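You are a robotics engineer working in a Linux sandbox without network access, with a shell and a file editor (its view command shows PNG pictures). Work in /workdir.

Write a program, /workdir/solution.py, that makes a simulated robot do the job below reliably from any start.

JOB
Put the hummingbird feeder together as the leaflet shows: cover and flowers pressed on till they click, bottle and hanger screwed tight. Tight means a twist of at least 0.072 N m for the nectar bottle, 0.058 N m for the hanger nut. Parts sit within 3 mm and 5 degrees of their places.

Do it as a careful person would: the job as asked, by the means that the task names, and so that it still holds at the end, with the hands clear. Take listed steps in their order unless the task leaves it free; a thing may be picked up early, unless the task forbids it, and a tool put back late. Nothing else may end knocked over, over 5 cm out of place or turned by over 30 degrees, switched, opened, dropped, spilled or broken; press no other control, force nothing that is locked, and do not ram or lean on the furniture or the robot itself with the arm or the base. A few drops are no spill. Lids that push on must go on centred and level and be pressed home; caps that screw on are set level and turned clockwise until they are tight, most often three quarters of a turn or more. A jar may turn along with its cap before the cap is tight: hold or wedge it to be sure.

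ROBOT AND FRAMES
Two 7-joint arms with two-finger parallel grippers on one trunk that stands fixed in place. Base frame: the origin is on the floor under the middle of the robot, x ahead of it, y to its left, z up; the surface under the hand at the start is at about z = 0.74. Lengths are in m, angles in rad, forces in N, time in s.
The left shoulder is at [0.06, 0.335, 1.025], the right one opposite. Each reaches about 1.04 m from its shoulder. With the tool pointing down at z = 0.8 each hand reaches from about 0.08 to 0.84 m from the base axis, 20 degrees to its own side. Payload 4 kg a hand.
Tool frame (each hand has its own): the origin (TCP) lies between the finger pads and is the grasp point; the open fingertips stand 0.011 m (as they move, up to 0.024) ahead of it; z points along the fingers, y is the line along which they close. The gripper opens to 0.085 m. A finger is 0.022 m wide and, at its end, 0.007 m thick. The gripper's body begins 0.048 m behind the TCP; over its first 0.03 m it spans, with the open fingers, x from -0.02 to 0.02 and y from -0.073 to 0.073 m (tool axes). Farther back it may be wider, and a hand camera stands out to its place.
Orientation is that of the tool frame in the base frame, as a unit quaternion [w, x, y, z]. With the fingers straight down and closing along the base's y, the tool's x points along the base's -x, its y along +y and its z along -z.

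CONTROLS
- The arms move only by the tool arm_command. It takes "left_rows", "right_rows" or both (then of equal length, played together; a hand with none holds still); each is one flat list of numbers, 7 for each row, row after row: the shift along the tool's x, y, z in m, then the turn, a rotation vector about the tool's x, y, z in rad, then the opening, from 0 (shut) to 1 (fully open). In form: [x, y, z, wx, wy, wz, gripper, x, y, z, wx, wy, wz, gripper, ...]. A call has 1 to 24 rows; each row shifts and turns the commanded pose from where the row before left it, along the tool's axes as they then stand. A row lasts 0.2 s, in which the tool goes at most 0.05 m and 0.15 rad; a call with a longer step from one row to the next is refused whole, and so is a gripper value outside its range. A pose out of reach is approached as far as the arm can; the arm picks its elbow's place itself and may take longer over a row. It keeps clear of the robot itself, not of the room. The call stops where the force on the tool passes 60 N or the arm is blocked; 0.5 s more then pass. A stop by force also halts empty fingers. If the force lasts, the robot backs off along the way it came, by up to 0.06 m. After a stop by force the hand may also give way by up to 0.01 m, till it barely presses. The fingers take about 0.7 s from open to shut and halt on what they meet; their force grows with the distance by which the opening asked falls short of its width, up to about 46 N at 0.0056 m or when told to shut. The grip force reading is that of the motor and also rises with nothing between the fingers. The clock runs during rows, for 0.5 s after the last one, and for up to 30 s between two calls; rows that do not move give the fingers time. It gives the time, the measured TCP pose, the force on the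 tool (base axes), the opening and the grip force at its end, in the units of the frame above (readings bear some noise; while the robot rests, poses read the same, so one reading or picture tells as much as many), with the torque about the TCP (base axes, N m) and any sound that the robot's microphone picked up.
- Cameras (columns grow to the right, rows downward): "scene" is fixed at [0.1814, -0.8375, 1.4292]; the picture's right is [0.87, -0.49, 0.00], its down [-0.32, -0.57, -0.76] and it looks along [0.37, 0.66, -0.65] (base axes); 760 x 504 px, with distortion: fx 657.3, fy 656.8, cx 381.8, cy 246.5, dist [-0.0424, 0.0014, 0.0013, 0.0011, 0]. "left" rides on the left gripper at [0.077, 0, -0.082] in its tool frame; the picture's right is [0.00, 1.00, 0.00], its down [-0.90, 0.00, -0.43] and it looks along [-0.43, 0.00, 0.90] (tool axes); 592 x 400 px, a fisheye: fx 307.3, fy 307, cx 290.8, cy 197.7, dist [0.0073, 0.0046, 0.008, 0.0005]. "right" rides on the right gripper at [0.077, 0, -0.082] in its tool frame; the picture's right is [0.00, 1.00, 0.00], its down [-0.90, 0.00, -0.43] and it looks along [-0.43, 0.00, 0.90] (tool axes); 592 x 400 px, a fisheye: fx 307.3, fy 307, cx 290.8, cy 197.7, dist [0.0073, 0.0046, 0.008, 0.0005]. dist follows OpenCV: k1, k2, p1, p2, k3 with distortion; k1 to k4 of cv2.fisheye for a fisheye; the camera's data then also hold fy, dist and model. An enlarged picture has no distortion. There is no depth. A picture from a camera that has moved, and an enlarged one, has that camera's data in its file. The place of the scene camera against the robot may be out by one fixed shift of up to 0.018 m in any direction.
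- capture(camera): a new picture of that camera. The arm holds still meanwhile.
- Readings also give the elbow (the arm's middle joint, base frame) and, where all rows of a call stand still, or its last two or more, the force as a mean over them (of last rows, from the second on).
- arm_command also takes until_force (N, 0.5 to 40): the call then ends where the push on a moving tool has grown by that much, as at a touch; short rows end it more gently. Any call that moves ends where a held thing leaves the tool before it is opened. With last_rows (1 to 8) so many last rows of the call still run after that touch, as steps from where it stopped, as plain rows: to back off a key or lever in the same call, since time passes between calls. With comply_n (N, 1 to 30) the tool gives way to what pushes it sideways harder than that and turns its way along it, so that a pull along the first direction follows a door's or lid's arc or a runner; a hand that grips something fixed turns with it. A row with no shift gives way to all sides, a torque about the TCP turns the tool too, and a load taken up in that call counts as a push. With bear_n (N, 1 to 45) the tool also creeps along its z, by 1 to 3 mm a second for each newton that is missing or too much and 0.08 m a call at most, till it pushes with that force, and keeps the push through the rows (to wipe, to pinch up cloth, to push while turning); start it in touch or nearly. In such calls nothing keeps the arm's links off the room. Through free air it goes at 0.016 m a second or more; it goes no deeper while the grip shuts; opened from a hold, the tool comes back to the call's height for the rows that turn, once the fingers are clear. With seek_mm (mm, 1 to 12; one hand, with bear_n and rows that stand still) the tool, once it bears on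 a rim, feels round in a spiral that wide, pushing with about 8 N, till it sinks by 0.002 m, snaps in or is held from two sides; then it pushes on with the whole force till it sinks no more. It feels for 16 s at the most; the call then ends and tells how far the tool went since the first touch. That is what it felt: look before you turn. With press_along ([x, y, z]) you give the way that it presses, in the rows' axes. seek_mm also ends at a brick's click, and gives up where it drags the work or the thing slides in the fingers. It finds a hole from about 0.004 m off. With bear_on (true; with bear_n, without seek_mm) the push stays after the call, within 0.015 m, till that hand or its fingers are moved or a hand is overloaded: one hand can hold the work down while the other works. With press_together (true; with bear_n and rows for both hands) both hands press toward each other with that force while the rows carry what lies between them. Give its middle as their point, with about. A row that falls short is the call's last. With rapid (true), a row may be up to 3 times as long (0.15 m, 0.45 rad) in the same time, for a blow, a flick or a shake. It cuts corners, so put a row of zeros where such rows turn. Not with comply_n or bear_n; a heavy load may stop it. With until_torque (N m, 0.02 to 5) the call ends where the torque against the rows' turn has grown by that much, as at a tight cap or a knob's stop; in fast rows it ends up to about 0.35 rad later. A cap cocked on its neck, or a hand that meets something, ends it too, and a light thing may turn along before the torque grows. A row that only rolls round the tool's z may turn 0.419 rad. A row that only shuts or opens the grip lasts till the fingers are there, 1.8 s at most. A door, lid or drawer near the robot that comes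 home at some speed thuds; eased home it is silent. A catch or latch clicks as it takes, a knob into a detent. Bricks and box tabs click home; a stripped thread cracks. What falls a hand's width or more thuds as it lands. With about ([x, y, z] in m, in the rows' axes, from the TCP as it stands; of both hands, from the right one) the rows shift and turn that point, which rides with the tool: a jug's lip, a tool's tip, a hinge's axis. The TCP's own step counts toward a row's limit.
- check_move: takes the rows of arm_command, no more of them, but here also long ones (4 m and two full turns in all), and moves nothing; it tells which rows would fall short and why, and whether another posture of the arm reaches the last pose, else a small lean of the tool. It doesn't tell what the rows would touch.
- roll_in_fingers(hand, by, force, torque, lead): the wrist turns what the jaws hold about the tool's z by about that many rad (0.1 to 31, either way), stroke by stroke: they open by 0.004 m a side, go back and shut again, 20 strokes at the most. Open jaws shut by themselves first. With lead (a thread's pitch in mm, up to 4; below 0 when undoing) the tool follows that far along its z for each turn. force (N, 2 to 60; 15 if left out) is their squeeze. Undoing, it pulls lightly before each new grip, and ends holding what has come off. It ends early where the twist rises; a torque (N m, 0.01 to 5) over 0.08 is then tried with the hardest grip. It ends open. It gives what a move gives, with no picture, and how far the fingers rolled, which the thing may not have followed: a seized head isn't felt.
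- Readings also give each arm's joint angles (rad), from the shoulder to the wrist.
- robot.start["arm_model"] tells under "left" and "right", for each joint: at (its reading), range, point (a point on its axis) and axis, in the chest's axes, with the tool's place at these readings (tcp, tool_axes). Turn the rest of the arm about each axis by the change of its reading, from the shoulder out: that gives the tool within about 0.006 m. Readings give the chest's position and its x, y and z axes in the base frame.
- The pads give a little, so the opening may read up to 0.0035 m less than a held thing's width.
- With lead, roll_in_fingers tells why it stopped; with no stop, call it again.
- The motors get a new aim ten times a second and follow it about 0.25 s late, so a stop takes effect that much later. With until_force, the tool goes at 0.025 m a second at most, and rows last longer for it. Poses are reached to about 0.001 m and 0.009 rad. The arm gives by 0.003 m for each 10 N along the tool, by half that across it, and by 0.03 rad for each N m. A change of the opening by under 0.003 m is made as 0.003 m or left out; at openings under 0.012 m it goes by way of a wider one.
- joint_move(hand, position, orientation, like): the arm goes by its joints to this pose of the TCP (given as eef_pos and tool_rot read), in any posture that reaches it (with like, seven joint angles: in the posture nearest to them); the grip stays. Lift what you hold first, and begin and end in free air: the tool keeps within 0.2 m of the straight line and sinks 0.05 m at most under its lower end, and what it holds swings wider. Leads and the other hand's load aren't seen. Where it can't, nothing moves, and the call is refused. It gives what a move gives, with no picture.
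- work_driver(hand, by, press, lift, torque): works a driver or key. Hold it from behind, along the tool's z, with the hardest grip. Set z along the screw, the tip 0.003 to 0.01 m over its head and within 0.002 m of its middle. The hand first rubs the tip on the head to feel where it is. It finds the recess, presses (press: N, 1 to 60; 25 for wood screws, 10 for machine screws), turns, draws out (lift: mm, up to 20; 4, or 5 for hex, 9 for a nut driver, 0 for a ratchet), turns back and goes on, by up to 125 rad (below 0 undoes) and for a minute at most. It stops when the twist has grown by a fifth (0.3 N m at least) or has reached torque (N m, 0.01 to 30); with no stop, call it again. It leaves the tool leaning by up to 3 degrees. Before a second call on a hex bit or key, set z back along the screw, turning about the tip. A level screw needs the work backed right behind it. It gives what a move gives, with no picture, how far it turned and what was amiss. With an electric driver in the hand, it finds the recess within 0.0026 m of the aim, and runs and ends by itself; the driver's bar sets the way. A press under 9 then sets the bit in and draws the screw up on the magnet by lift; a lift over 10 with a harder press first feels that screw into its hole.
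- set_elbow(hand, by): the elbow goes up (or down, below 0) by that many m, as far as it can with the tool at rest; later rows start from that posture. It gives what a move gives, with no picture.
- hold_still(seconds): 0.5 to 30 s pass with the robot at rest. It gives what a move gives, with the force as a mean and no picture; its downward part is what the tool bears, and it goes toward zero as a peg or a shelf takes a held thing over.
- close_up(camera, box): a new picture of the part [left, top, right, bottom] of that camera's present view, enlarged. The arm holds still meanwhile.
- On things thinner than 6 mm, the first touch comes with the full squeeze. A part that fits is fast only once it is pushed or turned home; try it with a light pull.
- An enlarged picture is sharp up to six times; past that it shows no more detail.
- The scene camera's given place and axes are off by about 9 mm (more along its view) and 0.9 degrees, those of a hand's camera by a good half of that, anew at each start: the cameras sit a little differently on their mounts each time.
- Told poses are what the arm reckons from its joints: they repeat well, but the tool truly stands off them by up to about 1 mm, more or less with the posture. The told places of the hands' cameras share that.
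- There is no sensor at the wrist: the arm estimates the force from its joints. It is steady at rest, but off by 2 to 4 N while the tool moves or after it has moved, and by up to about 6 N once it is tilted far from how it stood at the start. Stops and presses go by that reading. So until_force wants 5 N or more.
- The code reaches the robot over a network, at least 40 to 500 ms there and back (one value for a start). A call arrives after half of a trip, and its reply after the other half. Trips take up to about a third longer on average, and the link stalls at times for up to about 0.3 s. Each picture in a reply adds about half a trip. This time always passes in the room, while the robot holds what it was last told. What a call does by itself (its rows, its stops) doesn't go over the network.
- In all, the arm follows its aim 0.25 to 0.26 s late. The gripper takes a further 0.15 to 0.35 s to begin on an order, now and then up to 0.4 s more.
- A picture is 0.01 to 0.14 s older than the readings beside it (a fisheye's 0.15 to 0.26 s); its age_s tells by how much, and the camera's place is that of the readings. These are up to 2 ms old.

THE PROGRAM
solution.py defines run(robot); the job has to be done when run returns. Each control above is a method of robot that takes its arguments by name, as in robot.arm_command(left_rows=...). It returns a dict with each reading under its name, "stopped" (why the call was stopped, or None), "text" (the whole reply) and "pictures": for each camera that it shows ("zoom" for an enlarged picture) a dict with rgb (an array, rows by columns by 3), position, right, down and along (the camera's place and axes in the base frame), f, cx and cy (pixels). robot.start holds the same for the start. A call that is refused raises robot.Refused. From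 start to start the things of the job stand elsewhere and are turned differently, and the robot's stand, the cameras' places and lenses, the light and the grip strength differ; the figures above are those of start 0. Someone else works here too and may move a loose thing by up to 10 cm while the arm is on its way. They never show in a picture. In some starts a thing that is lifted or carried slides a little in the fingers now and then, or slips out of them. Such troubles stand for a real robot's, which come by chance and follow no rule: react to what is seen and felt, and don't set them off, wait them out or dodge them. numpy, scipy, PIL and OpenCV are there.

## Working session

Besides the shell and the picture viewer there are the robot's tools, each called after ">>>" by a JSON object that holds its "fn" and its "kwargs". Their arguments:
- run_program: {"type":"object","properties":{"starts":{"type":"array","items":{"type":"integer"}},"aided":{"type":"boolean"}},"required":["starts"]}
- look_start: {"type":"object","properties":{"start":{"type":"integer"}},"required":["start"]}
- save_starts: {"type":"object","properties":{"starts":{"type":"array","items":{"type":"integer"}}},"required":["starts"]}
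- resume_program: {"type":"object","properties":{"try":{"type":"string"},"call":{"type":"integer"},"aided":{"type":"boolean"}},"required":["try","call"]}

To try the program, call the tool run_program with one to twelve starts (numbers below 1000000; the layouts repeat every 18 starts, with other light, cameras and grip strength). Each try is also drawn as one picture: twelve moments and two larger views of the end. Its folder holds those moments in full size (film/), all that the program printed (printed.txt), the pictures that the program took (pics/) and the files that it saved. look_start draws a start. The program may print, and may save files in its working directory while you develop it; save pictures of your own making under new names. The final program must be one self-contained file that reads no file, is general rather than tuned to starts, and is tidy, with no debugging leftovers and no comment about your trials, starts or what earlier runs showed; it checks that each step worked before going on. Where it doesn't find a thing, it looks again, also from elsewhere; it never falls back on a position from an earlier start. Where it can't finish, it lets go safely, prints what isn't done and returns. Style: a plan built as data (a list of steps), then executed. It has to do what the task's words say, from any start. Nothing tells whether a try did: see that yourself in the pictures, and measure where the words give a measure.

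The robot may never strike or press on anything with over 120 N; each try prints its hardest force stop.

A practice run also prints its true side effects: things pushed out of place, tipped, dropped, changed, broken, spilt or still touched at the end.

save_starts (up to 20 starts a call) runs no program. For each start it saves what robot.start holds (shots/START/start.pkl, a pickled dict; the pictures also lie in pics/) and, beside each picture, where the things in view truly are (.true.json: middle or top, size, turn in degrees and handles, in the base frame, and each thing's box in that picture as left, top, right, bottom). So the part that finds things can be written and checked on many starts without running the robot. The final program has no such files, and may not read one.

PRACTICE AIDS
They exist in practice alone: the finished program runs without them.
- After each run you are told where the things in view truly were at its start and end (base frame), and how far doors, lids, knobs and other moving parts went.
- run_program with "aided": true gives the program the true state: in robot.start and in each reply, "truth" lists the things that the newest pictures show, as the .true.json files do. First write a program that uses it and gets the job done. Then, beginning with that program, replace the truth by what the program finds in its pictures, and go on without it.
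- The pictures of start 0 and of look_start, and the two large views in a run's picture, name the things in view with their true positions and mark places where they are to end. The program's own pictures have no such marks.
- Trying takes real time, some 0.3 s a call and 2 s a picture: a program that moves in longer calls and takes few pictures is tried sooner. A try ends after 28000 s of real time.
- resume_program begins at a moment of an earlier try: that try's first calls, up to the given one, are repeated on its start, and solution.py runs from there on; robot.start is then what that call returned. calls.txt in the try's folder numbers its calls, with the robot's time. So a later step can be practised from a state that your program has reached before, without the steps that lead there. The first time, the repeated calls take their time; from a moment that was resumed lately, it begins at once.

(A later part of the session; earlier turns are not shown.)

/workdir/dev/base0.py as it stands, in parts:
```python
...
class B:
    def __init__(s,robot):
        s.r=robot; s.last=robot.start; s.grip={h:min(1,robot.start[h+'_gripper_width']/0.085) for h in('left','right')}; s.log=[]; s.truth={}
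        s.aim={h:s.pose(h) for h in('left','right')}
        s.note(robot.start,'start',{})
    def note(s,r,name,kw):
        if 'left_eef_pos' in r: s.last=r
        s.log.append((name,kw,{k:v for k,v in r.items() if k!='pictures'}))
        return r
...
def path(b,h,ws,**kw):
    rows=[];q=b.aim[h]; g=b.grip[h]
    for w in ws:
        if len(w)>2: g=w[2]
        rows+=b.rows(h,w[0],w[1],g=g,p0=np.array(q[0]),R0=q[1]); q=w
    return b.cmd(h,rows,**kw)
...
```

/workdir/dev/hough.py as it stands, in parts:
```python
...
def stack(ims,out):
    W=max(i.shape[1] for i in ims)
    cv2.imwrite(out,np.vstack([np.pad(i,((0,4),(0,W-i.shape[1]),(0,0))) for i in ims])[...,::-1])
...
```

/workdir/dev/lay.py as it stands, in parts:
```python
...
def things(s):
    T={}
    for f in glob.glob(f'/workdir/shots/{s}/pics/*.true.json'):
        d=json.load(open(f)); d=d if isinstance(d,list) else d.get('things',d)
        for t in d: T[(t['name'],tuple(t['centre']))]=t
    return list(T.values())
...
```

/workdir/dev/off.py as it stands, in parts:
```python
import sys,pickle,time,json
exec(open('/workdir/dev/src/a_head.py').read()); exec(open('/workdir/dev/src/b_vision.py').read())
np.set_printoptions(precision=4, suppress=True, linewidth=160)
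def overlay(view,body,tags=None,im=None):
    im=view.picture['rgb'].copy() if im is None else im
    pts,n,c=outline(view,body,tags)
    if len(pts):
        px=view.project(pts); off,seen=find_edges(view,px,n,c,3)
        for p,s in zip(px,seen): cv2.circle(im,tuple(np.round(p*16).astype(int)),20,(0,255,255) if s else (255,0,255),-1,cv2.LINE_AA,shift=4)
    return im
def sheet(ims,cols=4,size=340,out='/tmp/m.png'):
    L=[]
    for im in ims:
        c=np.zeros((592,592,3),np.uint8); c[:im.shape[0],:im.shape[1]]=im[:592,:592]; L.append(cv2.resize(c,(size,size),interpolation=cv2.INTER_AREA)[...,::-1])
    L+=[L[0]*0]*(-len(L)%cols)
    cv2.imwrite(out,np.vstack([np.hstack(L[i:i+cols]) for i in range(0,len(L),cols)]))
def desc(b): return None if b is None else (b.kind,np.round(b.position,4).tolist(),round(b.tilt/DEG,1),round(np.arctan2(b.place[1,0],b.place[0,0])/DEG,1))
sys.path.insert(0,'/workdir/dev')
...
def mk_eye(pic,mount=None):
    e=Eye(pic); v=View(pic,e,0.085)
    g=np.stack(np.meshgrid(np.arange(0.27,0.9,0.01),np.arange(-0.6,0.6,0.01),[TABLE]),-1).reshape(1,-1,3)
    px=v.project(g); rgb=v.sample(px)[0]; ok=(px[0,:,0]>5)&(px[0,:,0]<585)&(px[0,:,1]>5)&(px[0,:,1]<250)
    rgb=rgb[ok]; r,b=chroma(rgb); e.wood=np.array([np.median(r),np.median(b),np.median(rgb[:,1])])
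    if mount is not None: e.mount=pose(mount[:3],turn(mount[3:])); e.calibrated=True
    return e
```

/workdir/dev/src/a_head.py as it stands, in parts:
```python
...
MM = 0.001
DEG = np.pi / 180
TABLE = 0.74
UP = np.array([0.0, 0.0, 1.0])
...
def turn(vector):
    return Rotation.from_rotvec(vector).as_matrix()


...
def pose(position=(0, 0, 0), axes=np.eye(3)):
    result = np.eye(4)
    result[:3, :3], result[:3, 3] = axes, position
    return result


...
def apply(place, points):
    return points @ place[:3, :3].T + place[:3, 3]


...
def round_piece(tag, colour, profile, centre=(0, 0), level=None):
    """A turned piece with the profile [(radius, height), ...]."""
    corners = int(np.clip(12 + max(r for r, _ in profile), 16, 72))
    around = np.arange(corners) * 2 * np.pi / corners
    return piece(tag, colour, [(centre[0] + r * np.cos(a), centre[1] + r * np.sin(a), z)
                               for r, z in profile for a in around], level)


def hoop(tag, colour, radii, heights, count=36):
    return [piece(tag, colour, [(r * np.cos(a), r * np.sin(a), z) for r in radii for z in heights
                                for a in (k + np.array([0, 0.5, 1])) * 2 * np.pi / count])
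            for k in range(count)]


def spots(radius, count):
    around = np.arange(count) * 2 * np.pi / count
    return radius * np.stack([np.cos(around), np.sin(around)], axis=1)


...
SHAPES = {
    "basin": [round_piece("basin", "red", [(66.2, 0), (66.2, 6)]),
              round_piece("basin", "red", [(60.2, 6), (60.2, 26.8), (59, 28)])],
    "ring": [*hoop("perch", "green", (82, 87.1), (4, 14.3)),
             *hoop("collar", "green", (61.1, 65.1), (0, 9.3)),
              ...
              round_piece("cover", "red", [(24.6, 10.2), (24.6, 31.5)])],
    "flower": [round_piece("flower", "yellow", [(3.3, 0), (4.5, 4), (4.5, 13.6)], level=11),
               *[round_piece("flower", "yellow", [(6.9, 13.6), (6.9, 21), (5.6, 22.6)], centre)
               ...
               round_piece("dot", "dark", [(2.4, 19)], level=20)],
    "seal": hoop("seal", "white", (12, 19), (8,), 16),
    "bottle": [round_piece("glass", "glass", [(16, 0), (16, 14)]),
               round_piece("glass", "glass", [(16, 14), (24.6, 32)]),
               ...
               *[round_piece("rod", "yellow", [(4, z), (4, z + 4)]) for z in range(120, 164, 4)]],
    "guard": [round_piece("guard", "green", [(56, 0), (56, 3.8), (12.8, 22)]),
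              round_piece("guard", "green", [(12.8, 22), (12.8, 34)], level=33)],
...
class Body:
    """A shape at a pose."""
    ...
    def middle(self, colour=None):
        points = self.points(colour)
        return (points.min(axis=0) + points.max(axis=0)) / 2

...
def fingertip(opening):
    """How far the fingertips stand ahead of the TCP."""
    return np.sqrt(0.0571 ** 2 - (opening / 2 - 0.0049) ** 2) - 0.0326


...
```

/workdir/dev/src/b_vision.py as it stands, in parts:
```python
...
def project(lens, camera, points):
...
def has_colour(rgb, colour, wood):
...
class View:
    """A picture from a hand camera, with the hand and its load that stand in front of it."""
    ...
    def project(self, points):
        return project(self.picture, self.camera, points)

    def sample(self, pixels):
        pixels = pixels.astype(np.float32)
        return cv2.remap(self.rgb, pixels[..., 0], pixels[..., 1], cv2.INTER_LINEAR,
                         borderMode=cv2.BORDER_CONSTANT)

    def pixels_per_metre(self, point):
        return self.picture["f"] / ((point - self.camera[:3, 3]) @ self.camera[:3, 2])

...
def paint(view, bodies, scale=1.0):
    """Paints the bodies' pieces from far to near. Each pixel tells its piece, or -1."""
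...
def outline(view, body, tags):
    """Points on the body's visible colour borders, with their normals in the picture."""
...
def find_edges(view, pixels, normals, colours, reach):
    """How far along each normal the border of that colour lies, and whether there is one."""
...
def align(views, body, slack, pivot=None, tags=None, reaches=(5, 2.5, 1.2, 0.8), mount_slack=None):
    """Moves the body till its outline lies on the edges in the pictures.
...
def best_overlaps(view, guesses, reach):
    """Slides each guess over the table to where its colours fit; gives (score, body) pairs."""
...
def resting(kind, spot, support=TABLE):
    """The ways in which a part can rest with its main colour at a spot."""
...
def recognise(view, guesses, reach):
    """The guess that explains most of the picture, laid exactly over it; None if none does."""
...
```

View /tmp/m.png

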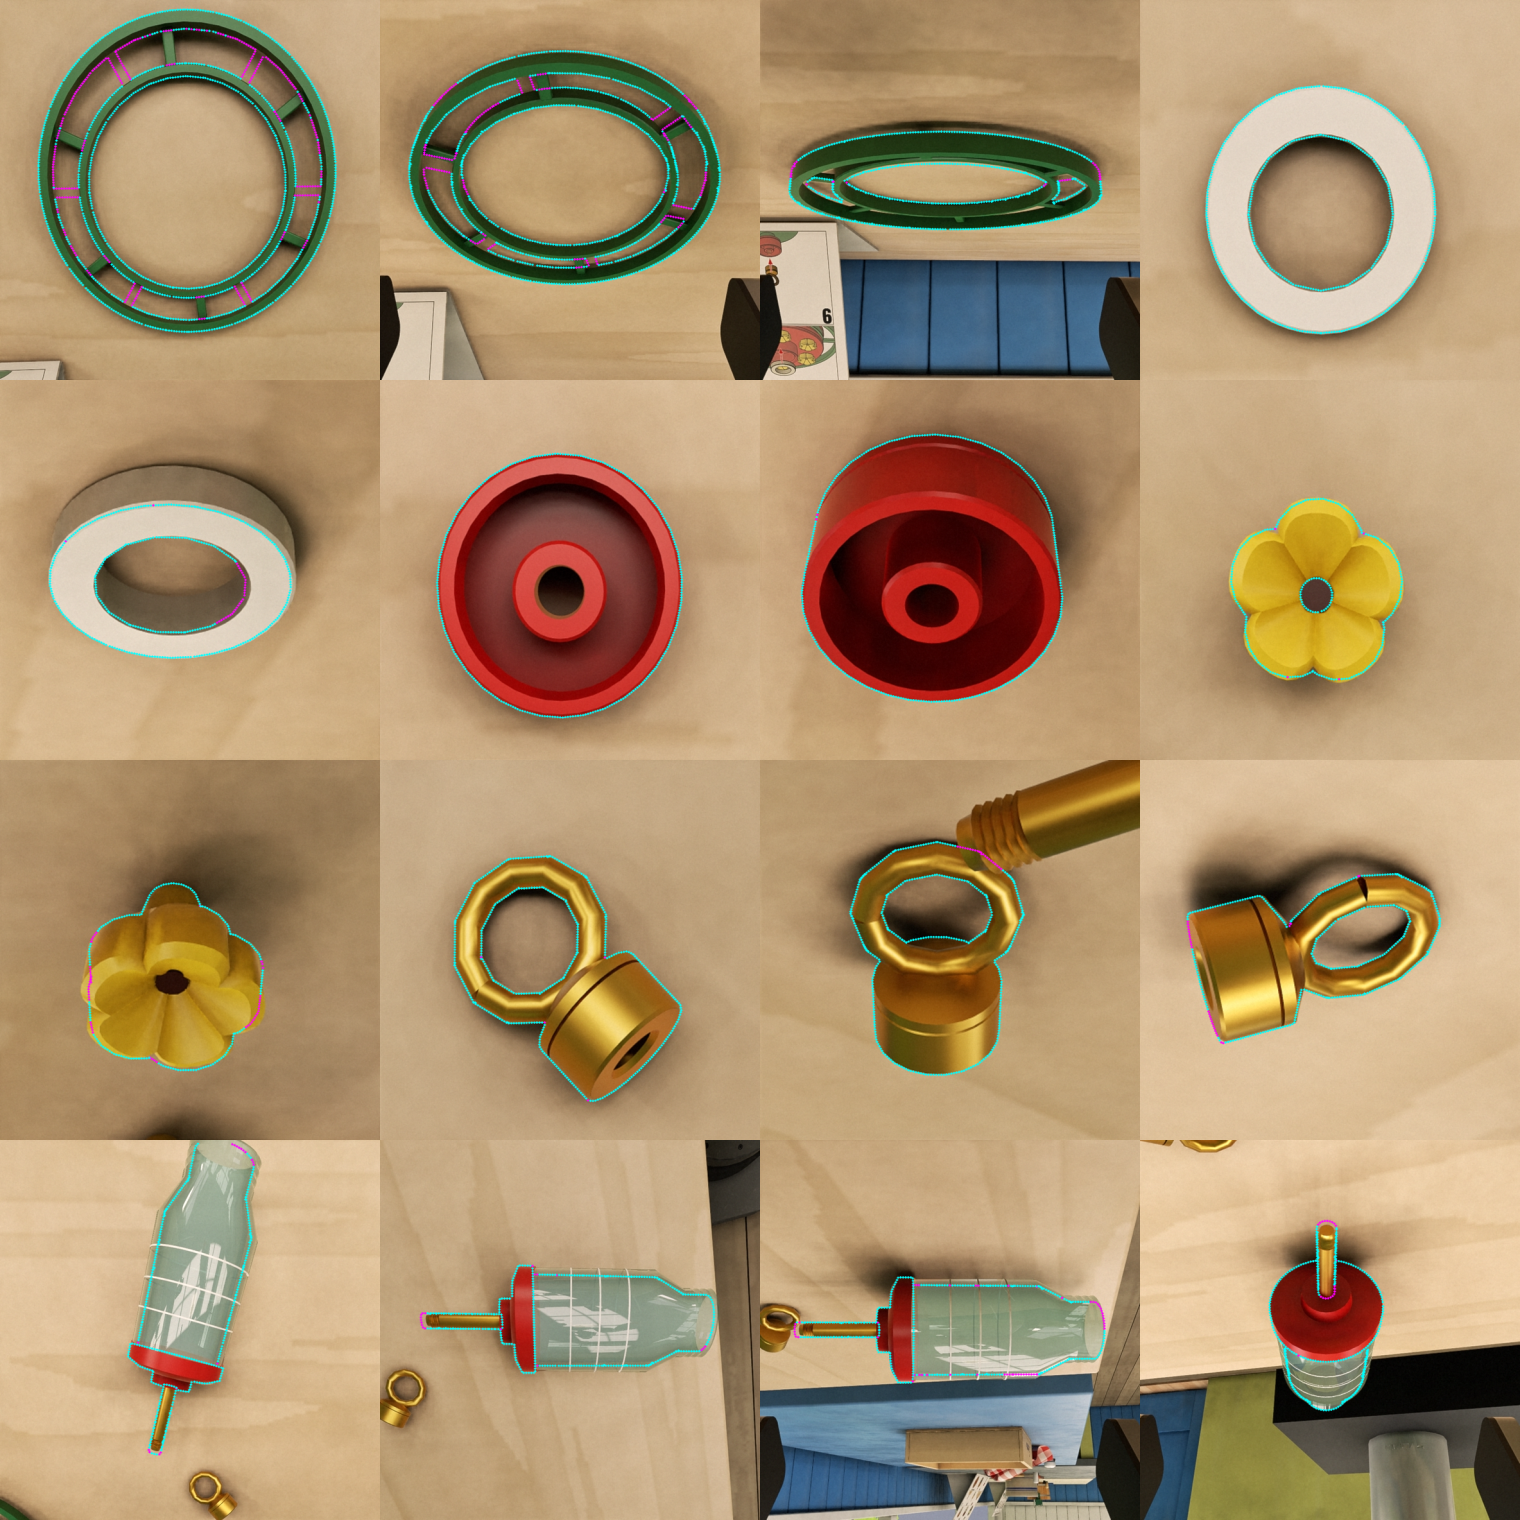

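```bash
cd /workdir; cat > dev/shapefit.py <<'E'
exec(open('/workdir/dev/off.py').read())
from scipy.optimize import least_squares
def sd(hull,q):
    "signed distance (outside positive) of points to a convex polygon, by half planes"
    e=np.roll(hull,-1,0)-hull; L=norm(e,axis=1); k=L>1e-6; n=(e[k]/L[k,None])[:,::-1]*[1,-1]
    return ((q[:,None]-hull[k][None])*n[None]).sum(2).max(1)
def shapefit(views,make,p0,place,slack,sig=3,tags=None,its=(2.5,1.5,1,0.8),places=None):
    p0=np.array(p0,float); n=len(p0); sig=np.ones(n)*sig; u=np.array([MM]*3+[DEG]*3)
    x=np.concatenate([p0,np.zeros(6)]); piv=pose(Body('x',place,make(p0)).middle())
    def body(x): return Body('x',piv@pose(x[n:n+3]*MM,turn(x[n+3:]*DEG))@inv(piv)@place,make(x[:n]))
    for reach in its:
        S=[]
        for v in views:
            b=body(x); pts,nr,col=outline(v,b,tags); px=v.project(pts); sc=v.pixels_per_metre(b.middle())
            off,seen=find_edges(v,px,nr,col,max(3,reach*MM*sc)); S.append((v,(px+off[:,None]*nr)[seen],col[seen],sc))
        def res(x):
            b=body(x); out=[]
            for v,q,col,sc in S:
                H=[(p.colour,cv2.convexHull(v.project(apply(b.place,p.points)).astype(np.float32))[:,0].astype(float),v.project(apply(b.place,p.points))) for p in b.pieces]
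                for c in sorted(set(col)):
                    qq=q[col==c]
                    D=np.min([sd(full[cv2.convexHull(full.astype(np.float32),returnPoints=False)[:,0]],qq) for cc,h,full in H if cc==c],0)
                    out.append(D/sc/MM)
            return np.concatenate(out+[(x[:n]-p0)/sig*0.5,x[n:]/np.array(slack)*0.5])
        r=least_squares(res,x,loss='cauchy',f_scale=0.25,diff_step=None,x_scale=1,jac=lambda x:np.stack([(res(x+0.02*e)-res(x-0.02*e))/0.04 for e in np.eye(len(x))],1),max_nfev=12); x=r.x
    print('params',np.round(x[:n],2).tolist(),'med',round(np.median(abs(r.fun)),3),desc(body(x)))
    return body(x)
P=pickle.load(open('/workdir/runs/004_start0/pics.pkl','rb'))
S0=pickle.load(open('/workdir/shots/0/start.pkl','rb'))
eyes={h:mk_eye(S0['pictures'][h]) for h in('left','right')}
eyes['left'].mount=np.load('/tmp/ML.npy'); eyes['right'].mount=np.load('/tmp/MR.npy')
for e in eyes.values(): e.calibrated=True
V=[View(p[2],eyes[p[1]],0.085) for p in P]
E
cat > /tmp/t2.py <<'E'
exec(open('/workdir/dev/shapefit.py').read())
ims=[]
# basin with the foot on the table
b=shapefit(V[:6],lambda p:[round_piece("basin","red",[(p[0],0),(p[0],p[1])]),round_piece("basin","red",[(p[2],6),(p[2],p[3]),(p[4],p[5])])],[66.2,6,60.2,26.8,59,28],pose((0.565,-0.0934,0.74)),(3,3,0.01,.01,.01,.01))
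b=shapefit(V[:6],lambda p:[round_piece("basin","red",[(p[0],0),(p[0],p[1])]),round_piece("basin","red",[(p[2],6),(p[2],p[3]),(p[4],p[5])])],[66.2,6,60.2,26.8,59,28],pose((0.565,-0.0934,0.74)),(3,3,3,.01,.01,.01))
ims+=[overlay(V[i],b) for i in(4,5)]
b=shapefit(V[9:11],lambda p:hoop("seal","white",(p[0],p[1]),(p[2],),16),[12,19,8],pose((0.3467,0.0433,0.74)),(3,3,0.01,.01,.01,.01))
ims+=[overlay(V[i],b) for i in(9,10)]
b=shapefit(V[11:13],lambda p:[round_piece("moat","red",[(p[0],0),(p[1],p[2])])],[22.1,22.1,19.6],pose((0.3591,0.14,0.74)),(3,3,0.01,.01,.01,.01))
fl=lambda p:[round_piece("flower","yellow",[(p[0],0),(p[1],4),(p[1],p[2])],level=11),*[round_piece("flower","yellow",[(p[3],p[2]),(p[4],p[5]),(p[6],p[7])],c) for c in spots(p[8],5)],round_piece("dot","dark",[(p[9],p[10])],level=23)]
b=shapefit(V[13:15],fl,[3.3,4.5,13.6,6.9,6.9,21,5.6,22.6,6,2.4,19],pose((0.4194,-0.0208,0.74),turn(33.7*DEG*UP)),(3,3,0.01,.01,.01,5))
ims+=[overlay(V[i],b) for i in(13,14)]
bt=lambda p:[round_piece("glass","glass",[(p[0],p[1]),(p[0],p[2])]),round_piece("glass","glass",[(p[0],p[2]),(p[3],p[4])]),*[round_piece("glass","glass",[(p[3],z),(p[3],z+(101-p[4])/5)]) for z in p[4]+np.arange(5)*(101-p[4])/5],
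   round_piece("cap","red",[(p[5],p[6]),(p[5],p[7]),(p[8],p[9])]),round_piece("cap","red",[(p[10],p[9]),(p[10],120)]),*[round_piece("rod","yellow",[(p[11],z),(p[11],z+4)]) for z in range(120,152,4)],round_piece("rod","yellow",[(p[11],152),(p[12],p[13]),(p[14],p[15])])]
b0=recognise(V[21],resting('bottle',np.array([0.415,0.342])),0.02)
b=shapefit(V[18:22],bt,[16,0,14,24.6,32,28.7,101.4,109,21.9,112.4,12.2,4,3.8,160,2.5,163],b0.place,(3,3,3,2,2,2))
ims+=[overlay(V[i],b) for i in(19,20)]
b=shapefit(V[28:30],lambda p:[round_piece("guard","green",[(p[0],0),(p[0],p[1]),(12.8,p[2])]),round_piece("guard","green",[(12.8,22),(12.8,34)],level=33)],[56,3.8,22],pose((0.5538,-0.4871,0.74)),(3,3,0.01,.01,.01,.01))
ims+=[overlay(V[29],b)]
sheet(ims,3,500)
E
time python /tmp/t2.py
```

```text
params [66.0, 7.04, 60.29, 26.84, 59.26, 28.29] med 0.117 ('x', [0.5648, -0.0935, 0.7385], np.float64(0.2), np.float64(-0.0))
params [66.03, 6.53, 60.34, 26.41, 59.44, 27.68] med 0.11 ('x', [0.5648, -0.0934, 0.7388], np.float64(0.3), np.float64(-0.0))
params [12.14, 18.89, 6.38] med 0.081 ('x', [0.3468, 0.0434, 0.74], np.float64(0.0), np.float64(-0.0))
params [22.87, 22.22, 17.33] med 0.099 ('x', [0.3592, 0.14, 0.74], np.float64(0.0), np.float64(0.0))
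params [3.51, 3.99, 13.33, 6.64, 6.52, 21.35, 5.56, 22.15, 6.8, 2.54, 19.27] med 0.179 ('x', [0.4196, -0.0207, 0.74], np.float64(0.0), np.float64(33.9))
params [15.82, -0.95, 16.13, 24.71, 34.45, 28.76, 100.88, 108.44, 19.13, 112.95, 11.96, 3.78, 3.85, 160.78, 2.7, 164.25] med 0.27 ('x', [0.3089, 0.3671, 0.7663], np.float64(89.3), np.float64(75.8))
params [55.85, 4.22, 22.0] med 0.055 ('x', [0.5539, -0.487, 0.74], np.float64(0.3), np.float64(0.0))
real	0m41.306s
user	0m49.651s
sys	0m0.258s
```

View /tmp/m.png

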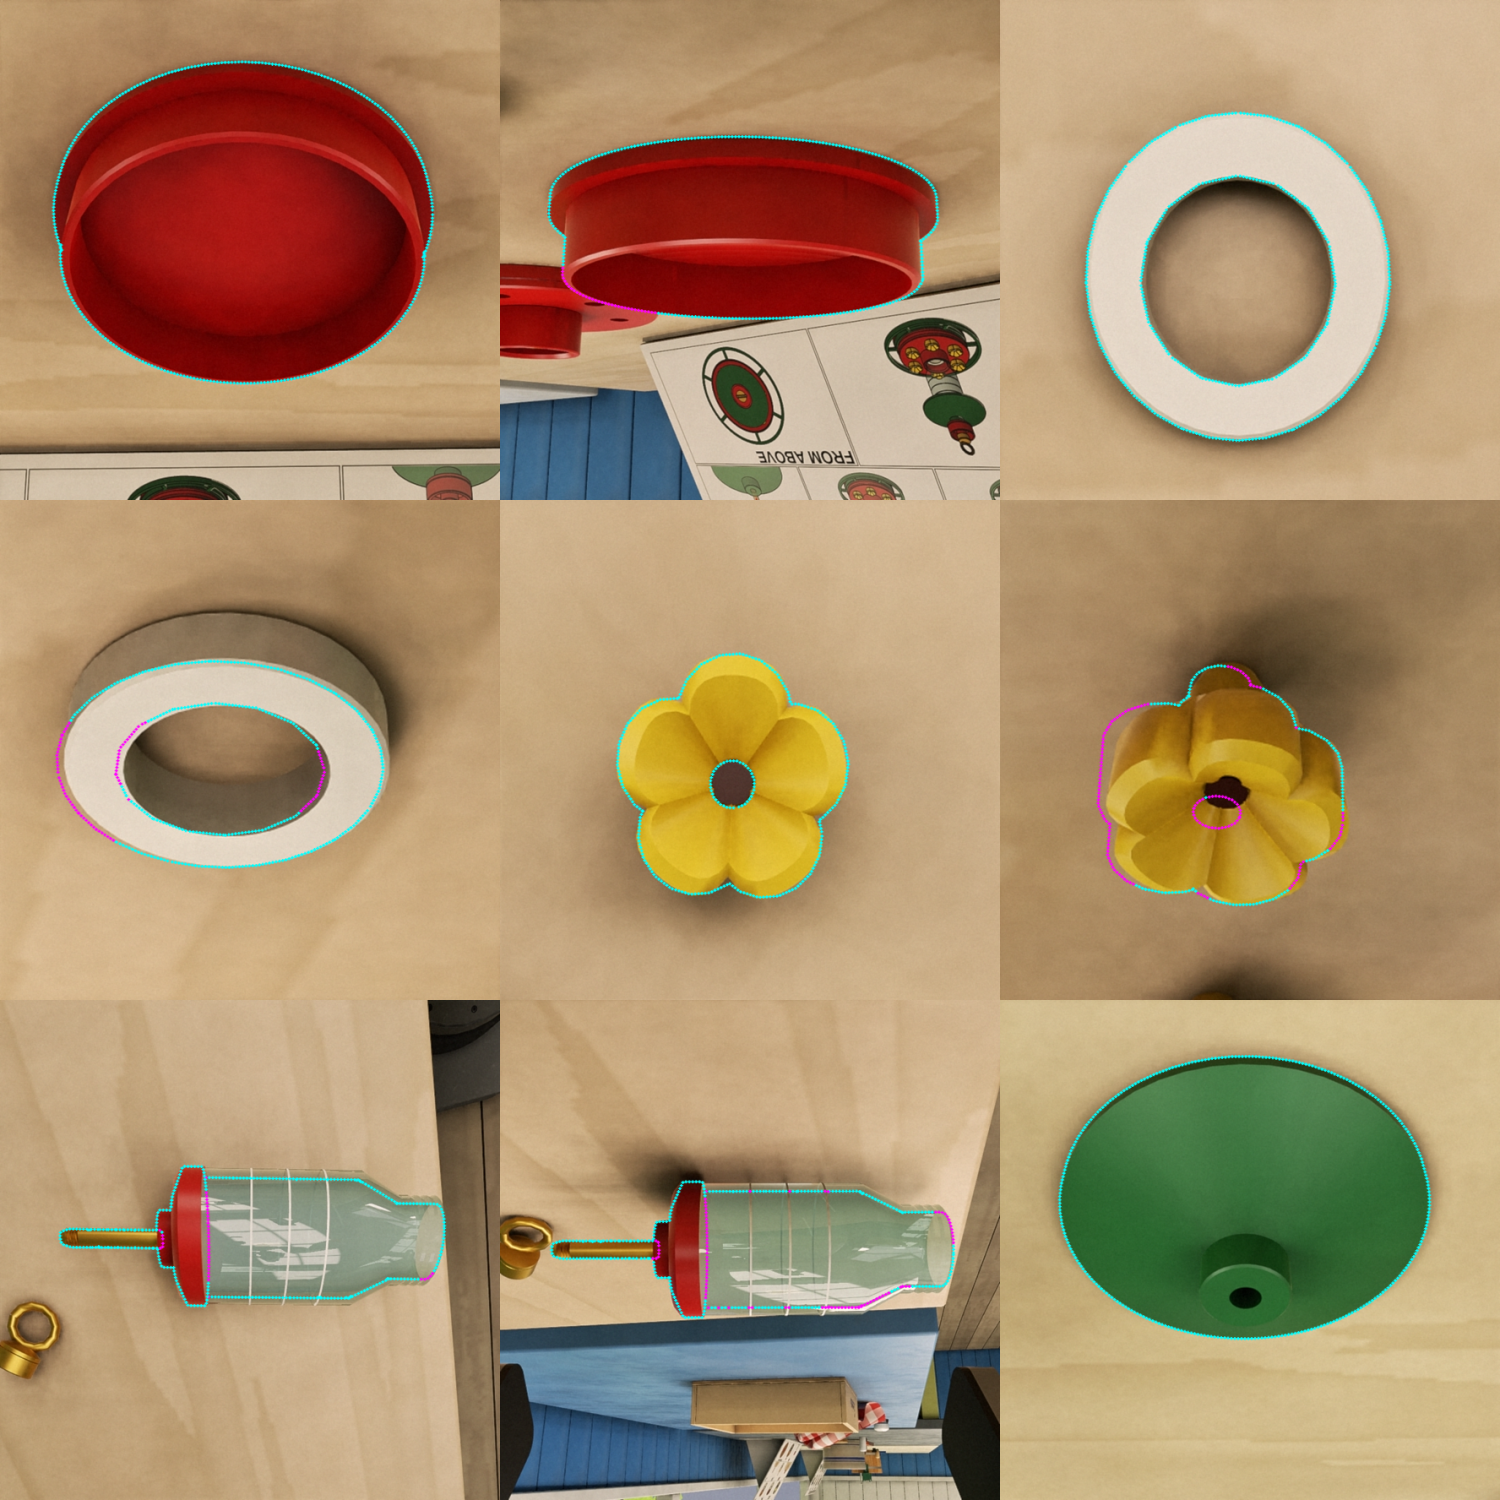

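```bash
cd /workdir; python - <<'E'
s=open('dev/shapefit.py').read()
s=s.replace("x=np.concatenate([p0,np.zeros(6)]); piv=pose(Body('x',place,make(p0)).middle())",
 "places=places or [place]*len(views); x=np.concatenate([p0,np.zeros(6*len(views))]); pivs=[pose(Body('x',pl,make(p0)).middle()) for pl in places]; slack=np.tile(slack,len(views))")
s=s.replace("def body(x): return Body('x',piv@pose(x[n:n+3]*MM,turn(x[n+3:]*DEG))@inv(piv)@place,make(x[:n]))",
 "def body(x,k): y=x[n+6*k:n+6*k+6]; return Body('x',pivs[k]@pose(y[:3]*MM,turn(y[3:]*DEG))@inv(pivs[k])@places[k],make(x[:n]))")
s=s.replace("for v in views:\n            b=body(x);","for k,v in enumerate(views):\n            b=body(x,k);")
s=s.replace("b=body(x); out=[]\n            for v,q,col,sc in S:","out=[]\n            for k,(v,q,col,sc) in enumerate(S):\n                b=body(x,k)")
s=s.replace("return np.concatenate(out+[(x[:n]-p0)/sig*0.5,x[n:]/np.array(slack)*0.5])","r=np.concatenate(out); r=np.sign(r)*0.25*np.sqrt(np.log1p((r/0.25)**2)); return np.concatenate([r,(x[:n]-p0)/sig*0.5,x[n:]/np.array(slack)*0.5])")
s=s.replace("loss='cauchy',f_scale=0.25,diff_step=None,x_scale=1,","x_scale='jac',")
s=s.replace("desc(body(x)))\n    return body(x)","[desc(body(x,k)) for k in range(len(views))])\n    return [body(x,k) for k in range(len(views))]")
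open('dev/shapefit.py','w').write(s)
s=open('dev/off.py').read()
s=s.replace("round(b.tilt/DEG,1),round(np.arctan2(b.place[1,0],b.place[0,0])/DEG,1)","round(float(b.tilt/DEG),1),round(float(np.arctan2(b.place[1,0],b.place[0,0])/DEG),1)")
open('dev/off.py','w').write(s)
E
cat > /tmp/t3.py <<'E'
exec(open('/workdir/dev/off.py').read())
ims=[]
for r in ('005_start0','007_start0','015_start0'):
    P=pickle.load(open(f'runs/{r}/pics.pkl','rb'))
    for i,(tag,hand,pic,last) in enumerate(P):
        print(r,i,tag,hand,pic['rgb'].shape,round(pic['f']),np.round(last[hand+'_eef_pos'],3),round(last[hand+'_gripper_width'],4))
        im=pic['rgb'].copy(); cv2.putText(im,f'{r[:3]}:{i}',(10,50),0,1.6,(0,255,255),3); ims.append(im)
sheet(ims,7,220)
E
python /tmp/t3.py
```

```text
005_start0 0 cover on right (592, 592, 3) 624 [ 0.564 -0.093  0.87 ] 0.0652
007_start0 0 flower in hand right (592, 592, 3) 1632 [ 0.421 -0.021  0.858] 0.0232
007_start0 1 over hole right (592, 592, 3) 1036 [ 0.56  -0.136  0.818] 0.0232
007_start0 2 flower in hand right (592, 592, 3) 1654 [ 0.332 -0.085  0.859] 0.024
007_start0 3 flower in hand right (592, 592, 3) 1646 [ 0.334 -0.404  0.858] 0.0232
007_start0 4 flower in hand right (592, 592, 3) 1638 [ 0.443 -0.13   0.858] 0.0244
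007_start0 5 flower in hand right (592, 592, 3) 1650 [ 0.373 -0.132  0.859] 0.024
007_start0 6 flower in hand right (592, 592, 3) 1640 [ 0.45  -0.075  0.858] 0.0244
007_start0 7 seal in hand left (592, 592, 3) 1103 [0.347 0.043 0.846] 0.0328
007_start0 8 seal in left (592, 592, 3) 795 [ 0.566 -0.088  0.895] 0.0464
015_start0 0 rain guard right (592, 592, 3) 549 [ 0.554 -0.487  1.028] 0.0256
015_start0 1 rain guard right (592, 592, 3) 826 [ 0.568 -0.085  1.012] 0.04
015_start0 2 ant moat left (592, 592, 3) 549 [0.36 0.14 1.03] 0.044
015_start0 3 ant moat left (592, 592, 3) 992 [ 0.566 -0.086  1.049] 0.0604
```

View /tmp/m.png

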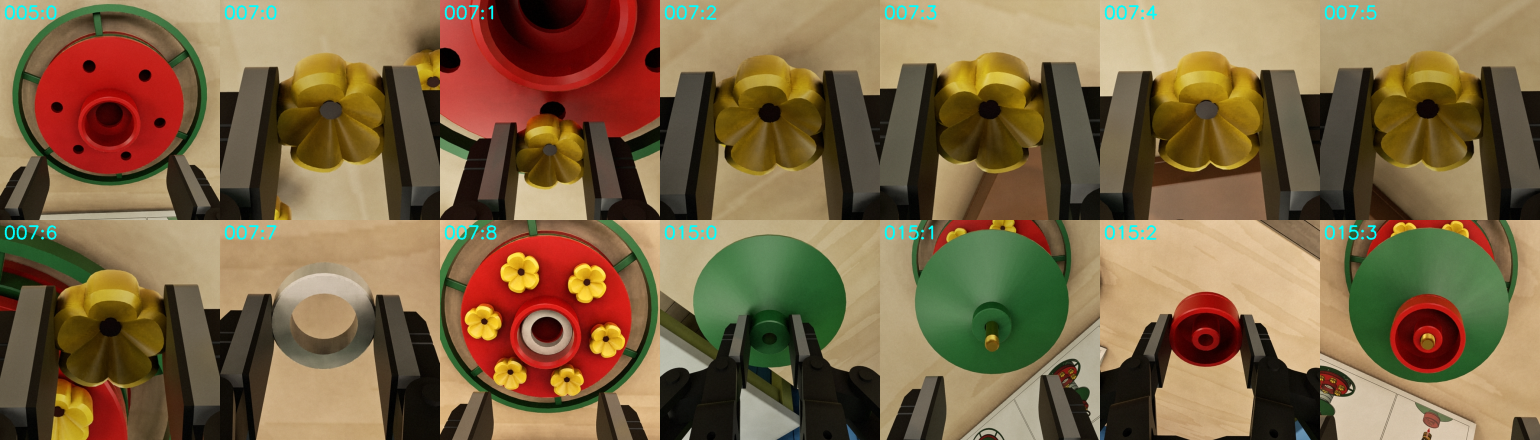

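```bash
cd /workdir; cat > /tmp/t4.py <<'E'
exec(open('/workdir/dev/shapefit.py').read())
Q=pickle.load(open('runs/007_start0/pics.pkl','rb'))
fl=lambda p:[round_piece("flower","yellow",[(p[0],0),(p[1],4),(p[1],p[2])],level=11),*[round_piece("flower","yellow",[(p[3],p[2]),(p[4],p[5]),(p[6],p[7])],c) for c in spots(p[8],5)],round_piece("dot","dark",[(p[9],p[10])],level=23)]
p0=[3.51, 3.99, 13.33, 6.64, 6.52, 21.35, 5.56, 22.15, 6.8, 2.54, 17.5]
views=[V[13],V[14]]; places=[pose((0.4196,-0.0207,0.74),turn(33.9*DEG*UP))]*2
for i in (0,2,3,4,5,6):
    tag,h,pic,last=Q[i]; v=View(pic,eyes[h],last[h+'_gripper_width']+0.001)
    tool=v.tool; tipz=fingertip(0.0245)
    base=pose(tool[:3,3]+[0,0,-tipz-0.0145])
    G=[Body('flower',base@pose(axes=turn(a*DEG*UP)),fl(p0)) for a in range(0,72,6)]
    sc,b=best_overlaps(v,G,0.006)[0]
    m=align([v],b,(3,3,3,2,2,8)); print(i,round(sc,2),np.round((inv(tool)@m.body.place)[:3,3]*1000,1),desc(m.body),np.round(np.array(m[1:])*1000))
    views.append(v); places.append(m.body.place)
B=shapefit(views,fl,p0,places[0],(2,2,0.3,.3,.3,5),places=places,its=(2,1.2,0.8))
sheet([overlay(v,b) for v,b in zip(views,B)],4,380)
E
time python /tmp/t4.py
```

```text
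0 0.7 [-1.7 -0.1 40.3] ('flower', [0.4206, -0.0219, 0.8182], 0.7, 23.3) [58. 18.]
2 0.67 [-1.8 -0.  41.3] ('flower', [0.3329, -0.0854, 0.8179], 0.7, 4.3) [68. 18.]
3 0.69 [-2.4 -0.1 40.1] ('flower', [0.3357, -0.402, 0.8179], 1.0, 38.6) [64. 12.]
4 0.53 [ 1.   0.2 37.1] ('flower', [0.4428, -0.1278, 0.8217], 0.6, 12.1) [43. 39.]
5 0.69 [-1.6  0.  40.8] ('flower', [0.3737, -0.1322, 0.8177], 0.4, 62.8) [72. 13.]
6 0.69 [-1.6 -0.1 40.9] ('flower', [0.4506, -0.0731, 0.8173], 0.6, 54.9) [73. 14.]
params [3.97, 5.18, 13.48, 6.3, 6.4, 21.57, 5.56, 22.15, 6.9, 2.53, 16.36] med 0.128 [('x', [0.4195, -0.0208, 0.74], 0.0, 33.8), ('x', [0.4204, -0.0205, 0.7397], 0.1, 33.7), ('x', [0.4206, -0.0216, 0.8184], 0.7, 23.5), ('x', [0.3327, -0.0853, 0.818], 0.7, 3.5), ('x', [0.3355, -0.402, 0.818], 1.0, 38.4), ('x', [0.4428, -0.1273, 0.8215], 0.6, 12.3), ('x', [0.3735, -0.132, 0.8178], 0.4, 63.4), ('x', [0.4503, -0.0731, 0.8174], 0.5, 55.5)]
real	1m7.116s
user	1m10.532s
sys	0m0.234s
```

View /tmp/m.png

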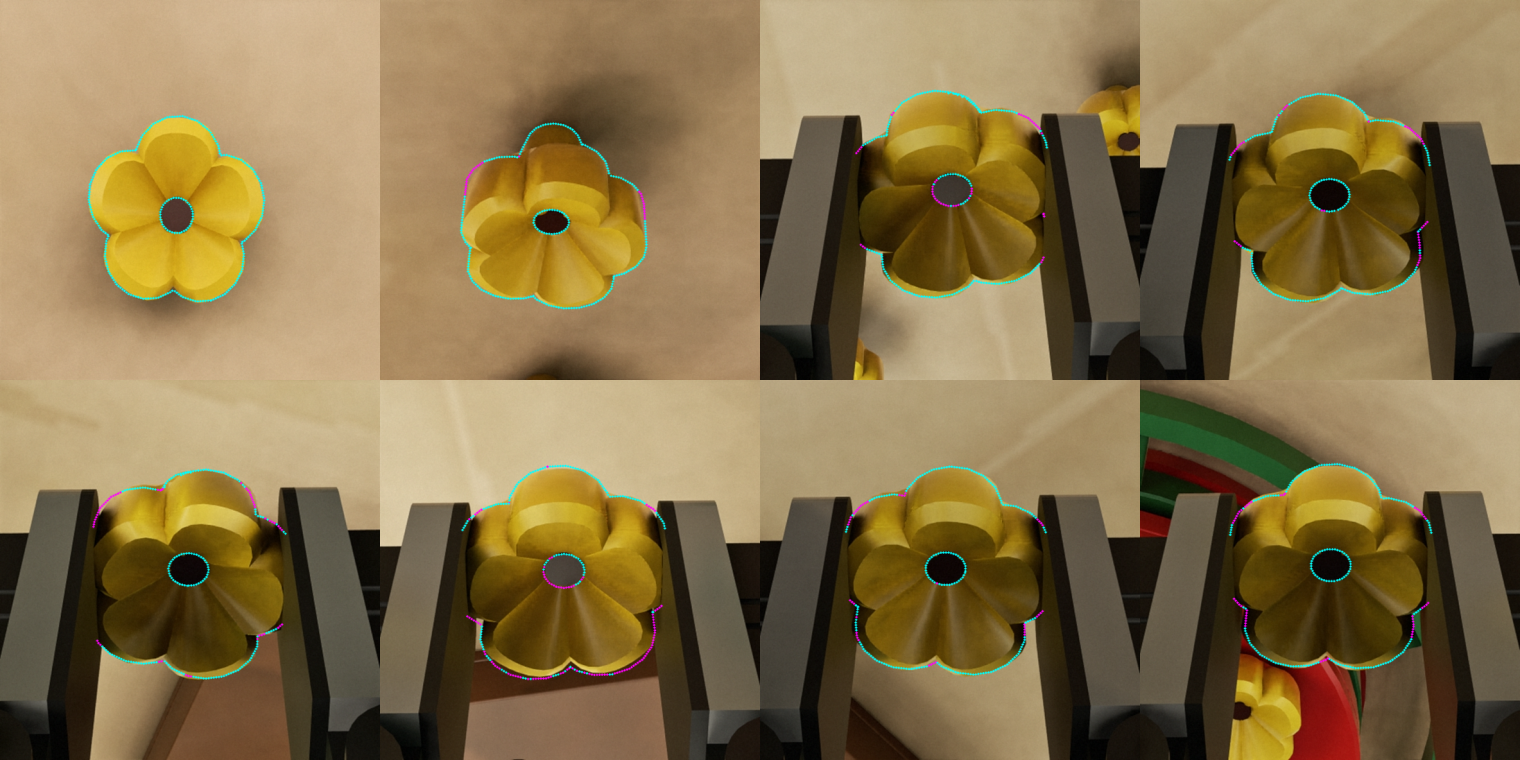

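```bash
cd /workdir; python - <<'E'
s=open('dev/src/a_head.py').read()
a=s.index('    "basin": [round_piece("basin"'); b=s.index('    "ring": [*hoop')
s=s[:a]+'''    "basin": [round_piece("basin", "red", [(66.1, 0), (66.1, 6)]),
              round_piece("basin", "red", [(60.2, 6), (60.2, 15.3)], level=7),
              round_piece("basin", "red", [(60.2, 15.3), (60.2, 26.8), (59.2, 28)])],
'''+s[b:]
a=s.index('    "flower": [round_piece("flower"'); b=s.index('    "seal": hoop')
s=s[:a]+'''    "flower": [round_piece("flower", "yellow", [(4, 0), (4.8, 4), (4.8, 13.5)], level=11),
               *[round_piece("flower", "yellow", [(6.3, 13.5), (6.3, 21.5), (5.5, 22.2)], centre)
                 for centre in spots(6.9, 5)],
               round_piece("dot", "dark", [(2.53, 16.4)], level=22)],
'''+s[b:]
a=s.index('    "bottle": [round_piece("glass"'); b=s.index('    "guard": [round_piece')
s=s[:a]+'''    "bottle": [round_piece("glass", "glass", [(15.8, 0), (15.8, 16)]),
               round_piece("glass", "glass", [(15.8, 16), (24.7, 34)]),
               *[round_piece("glass", "glass", [(24.7, z), (24.7, z + 17)])
                 for z in range(34, 100, 17)],
               round_piece("cap", "red", [(28.7, 101), (28.7, 108.5), (20.5, 112.6)]),
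               round_piece("cap", "red", [(12.1, 112.6), (12.1, 120)]),
               *[round_piece("rod", "yellow", [(3.9, z), (3.9, z + 4)])
                 for z in range(120, 160, 4)],
               round_piece("rod", "yellow", [(3.9, 160.8), (2.7, 164)])],
'''+s[b:]
s=s.replace("[(56, 0), (56, 3.8), (12.8, 22)]","[(55.9, 0), (55.9, 4.1), (12.8, 22)]")
open('dev/src/a_head.py','w').write(s)
E
python - <<'E'
import sys; sys.path.insert(0,'/workdir/dev')
from lay import things
for s in range(18):
    T=things(s)
    print(s,[(t['centre'],t['size'],t['yaw']) for t in T if t['name'] in('leaflet','flower holder')])
E
cat > /tmp/t5.py <<'E'
exec(open('/workdir/dev/off.py').read())
rows=[]
for s in (1,5,8,10):
    D=pickle.load(open(f'runs/017_start{s}/survey.pkl','rb')); row=[]
    for i in (0,1,3,4):
        h,pic,tr,last=D[i]; e=mk_eye(D[0 if i<2 else 3][1]); v=View(pic,e,0.085)
        g=np.stack(np.meshgrid(np.arange(0.26,0.99,0.002),np.arange(-0.64,0.64,0.002),[TABLE+0.01],indexing='ij'),-1)[:,:,0]
        px=v.project(g); rgb=v.sample(px); out=(rgb*0.5).astype(np.uint8)
        for c,col in(('white',(255,255,255)),('glass',(0,255,255)),('brown',(255,0,255)),('red',(255,0,0)),('green',(0,255,0)),('yellow',(255,255,0))):
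            out[has_colour(rgb,c,e.wood)]=col
        hid=cv2.remap((paint(v,v.screens)[0]>=0).astype(np.uint8),px[...,0].astype(np.float32),px[...,1].astype(np.float32),cv2.INTER_NEAREST,borderValue=1)>0
        out[hid]=out[hid]//4
        row.append(cv2.resize(out[::-1,::-1,::-1],None,fx=0.62,fy=0.62,interpolation=cv2.INTER_AREA))
    rows.append(np.hstack(row))
cv2.imwrite('/tmp/m.png',np.vstack(rows))
E
python /tmp/t5.py
```

```text
0 [([0.435, -0.295, 0.749], [0.15, 0.1, 0.018], -90.0), ([0.81, -0.142, 0.873], [0.42, 0.193, 0.265], -88.0)]
1 [([0.535, -0.295, 0.749], [0.15, 0.1, 0.018], -90.0)]
2 [([0.435, -0.245, 0.749], [0.15, 0.1, 0.018], -90.0), ([0.827, -0.033, 0.873], [0.42, 0.193, 0.265], -86.0)]
3 [([0.485, -0.145, 0.749], [0.15, 0.1, 0.018], -90.0)]
4 [([0.485, -0.295, 0.749], [0.15, 0.1, 0.018], -90.0)]
5 [([0.435, -0.195, 0.749], [0.15, 0.1, 0.018], -90.0), ([0.855, -0.026, 0.873], [0.42, 0.193, 0.265], -85.0)]
6 [([0.535, -0.195, 0.749], [0.15, 0.1, 0.018], -90.0)]
7 [([0.435, -0.245, 0.749], [0.15, 0.1, 0.018], -90.0), ([0.812, -0.054, 0.873], [0.42, 0.193, 0.265], -88.0)]
8 [([0.535, -0.245, 0.749], [0.15, 0.1, 0.018], -90.0)]
9 [([0.435, -0.345, 0.749], [0.15, 0.1, 0.018], -90.0), ([0.847, -0.171, 0.873], [0.42, 0.193, 0.265], -96.0)]
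10 [([0.485, -0.195, 0.749], [0.15, 0.1, 0.018], -90.0)]
11 [([0.435, -0.245, 0.749], [0.15, 0.1, 0.018], -90.0), ([0.777, 0.016, 0.873], [0.42, 0.193, 0.265], -90.0)]
12 [([0.435, -0.345, 0.749], [0.15, 0.1, 0.018], -90.0), ([0.839, -0.214, 0.873], [0.42, 0.193, 0.265], -83.0)]
13 [([0.535, -0.245, 0.749], [0.15, 0.1, 0.018], -90.0)]
14 [([0.485, -0.345, 0.749], [0.15, 0.1, 0.018], -90.0)]
15 [([0.485, -0.145, 0.749], [0.15, 0.1, 0.018], -90.0)]
16 [([0.435, -0.295, 0.749], [0.15, 0.1, 0.018], -90.0), ([0.849, -0.075, 0.873], [0.42, 0.193, 0.265], -97.0)]
17 [([0.485, -0.295, 0.749], [0.15, 0.1, 0.018], -90.0)]
```

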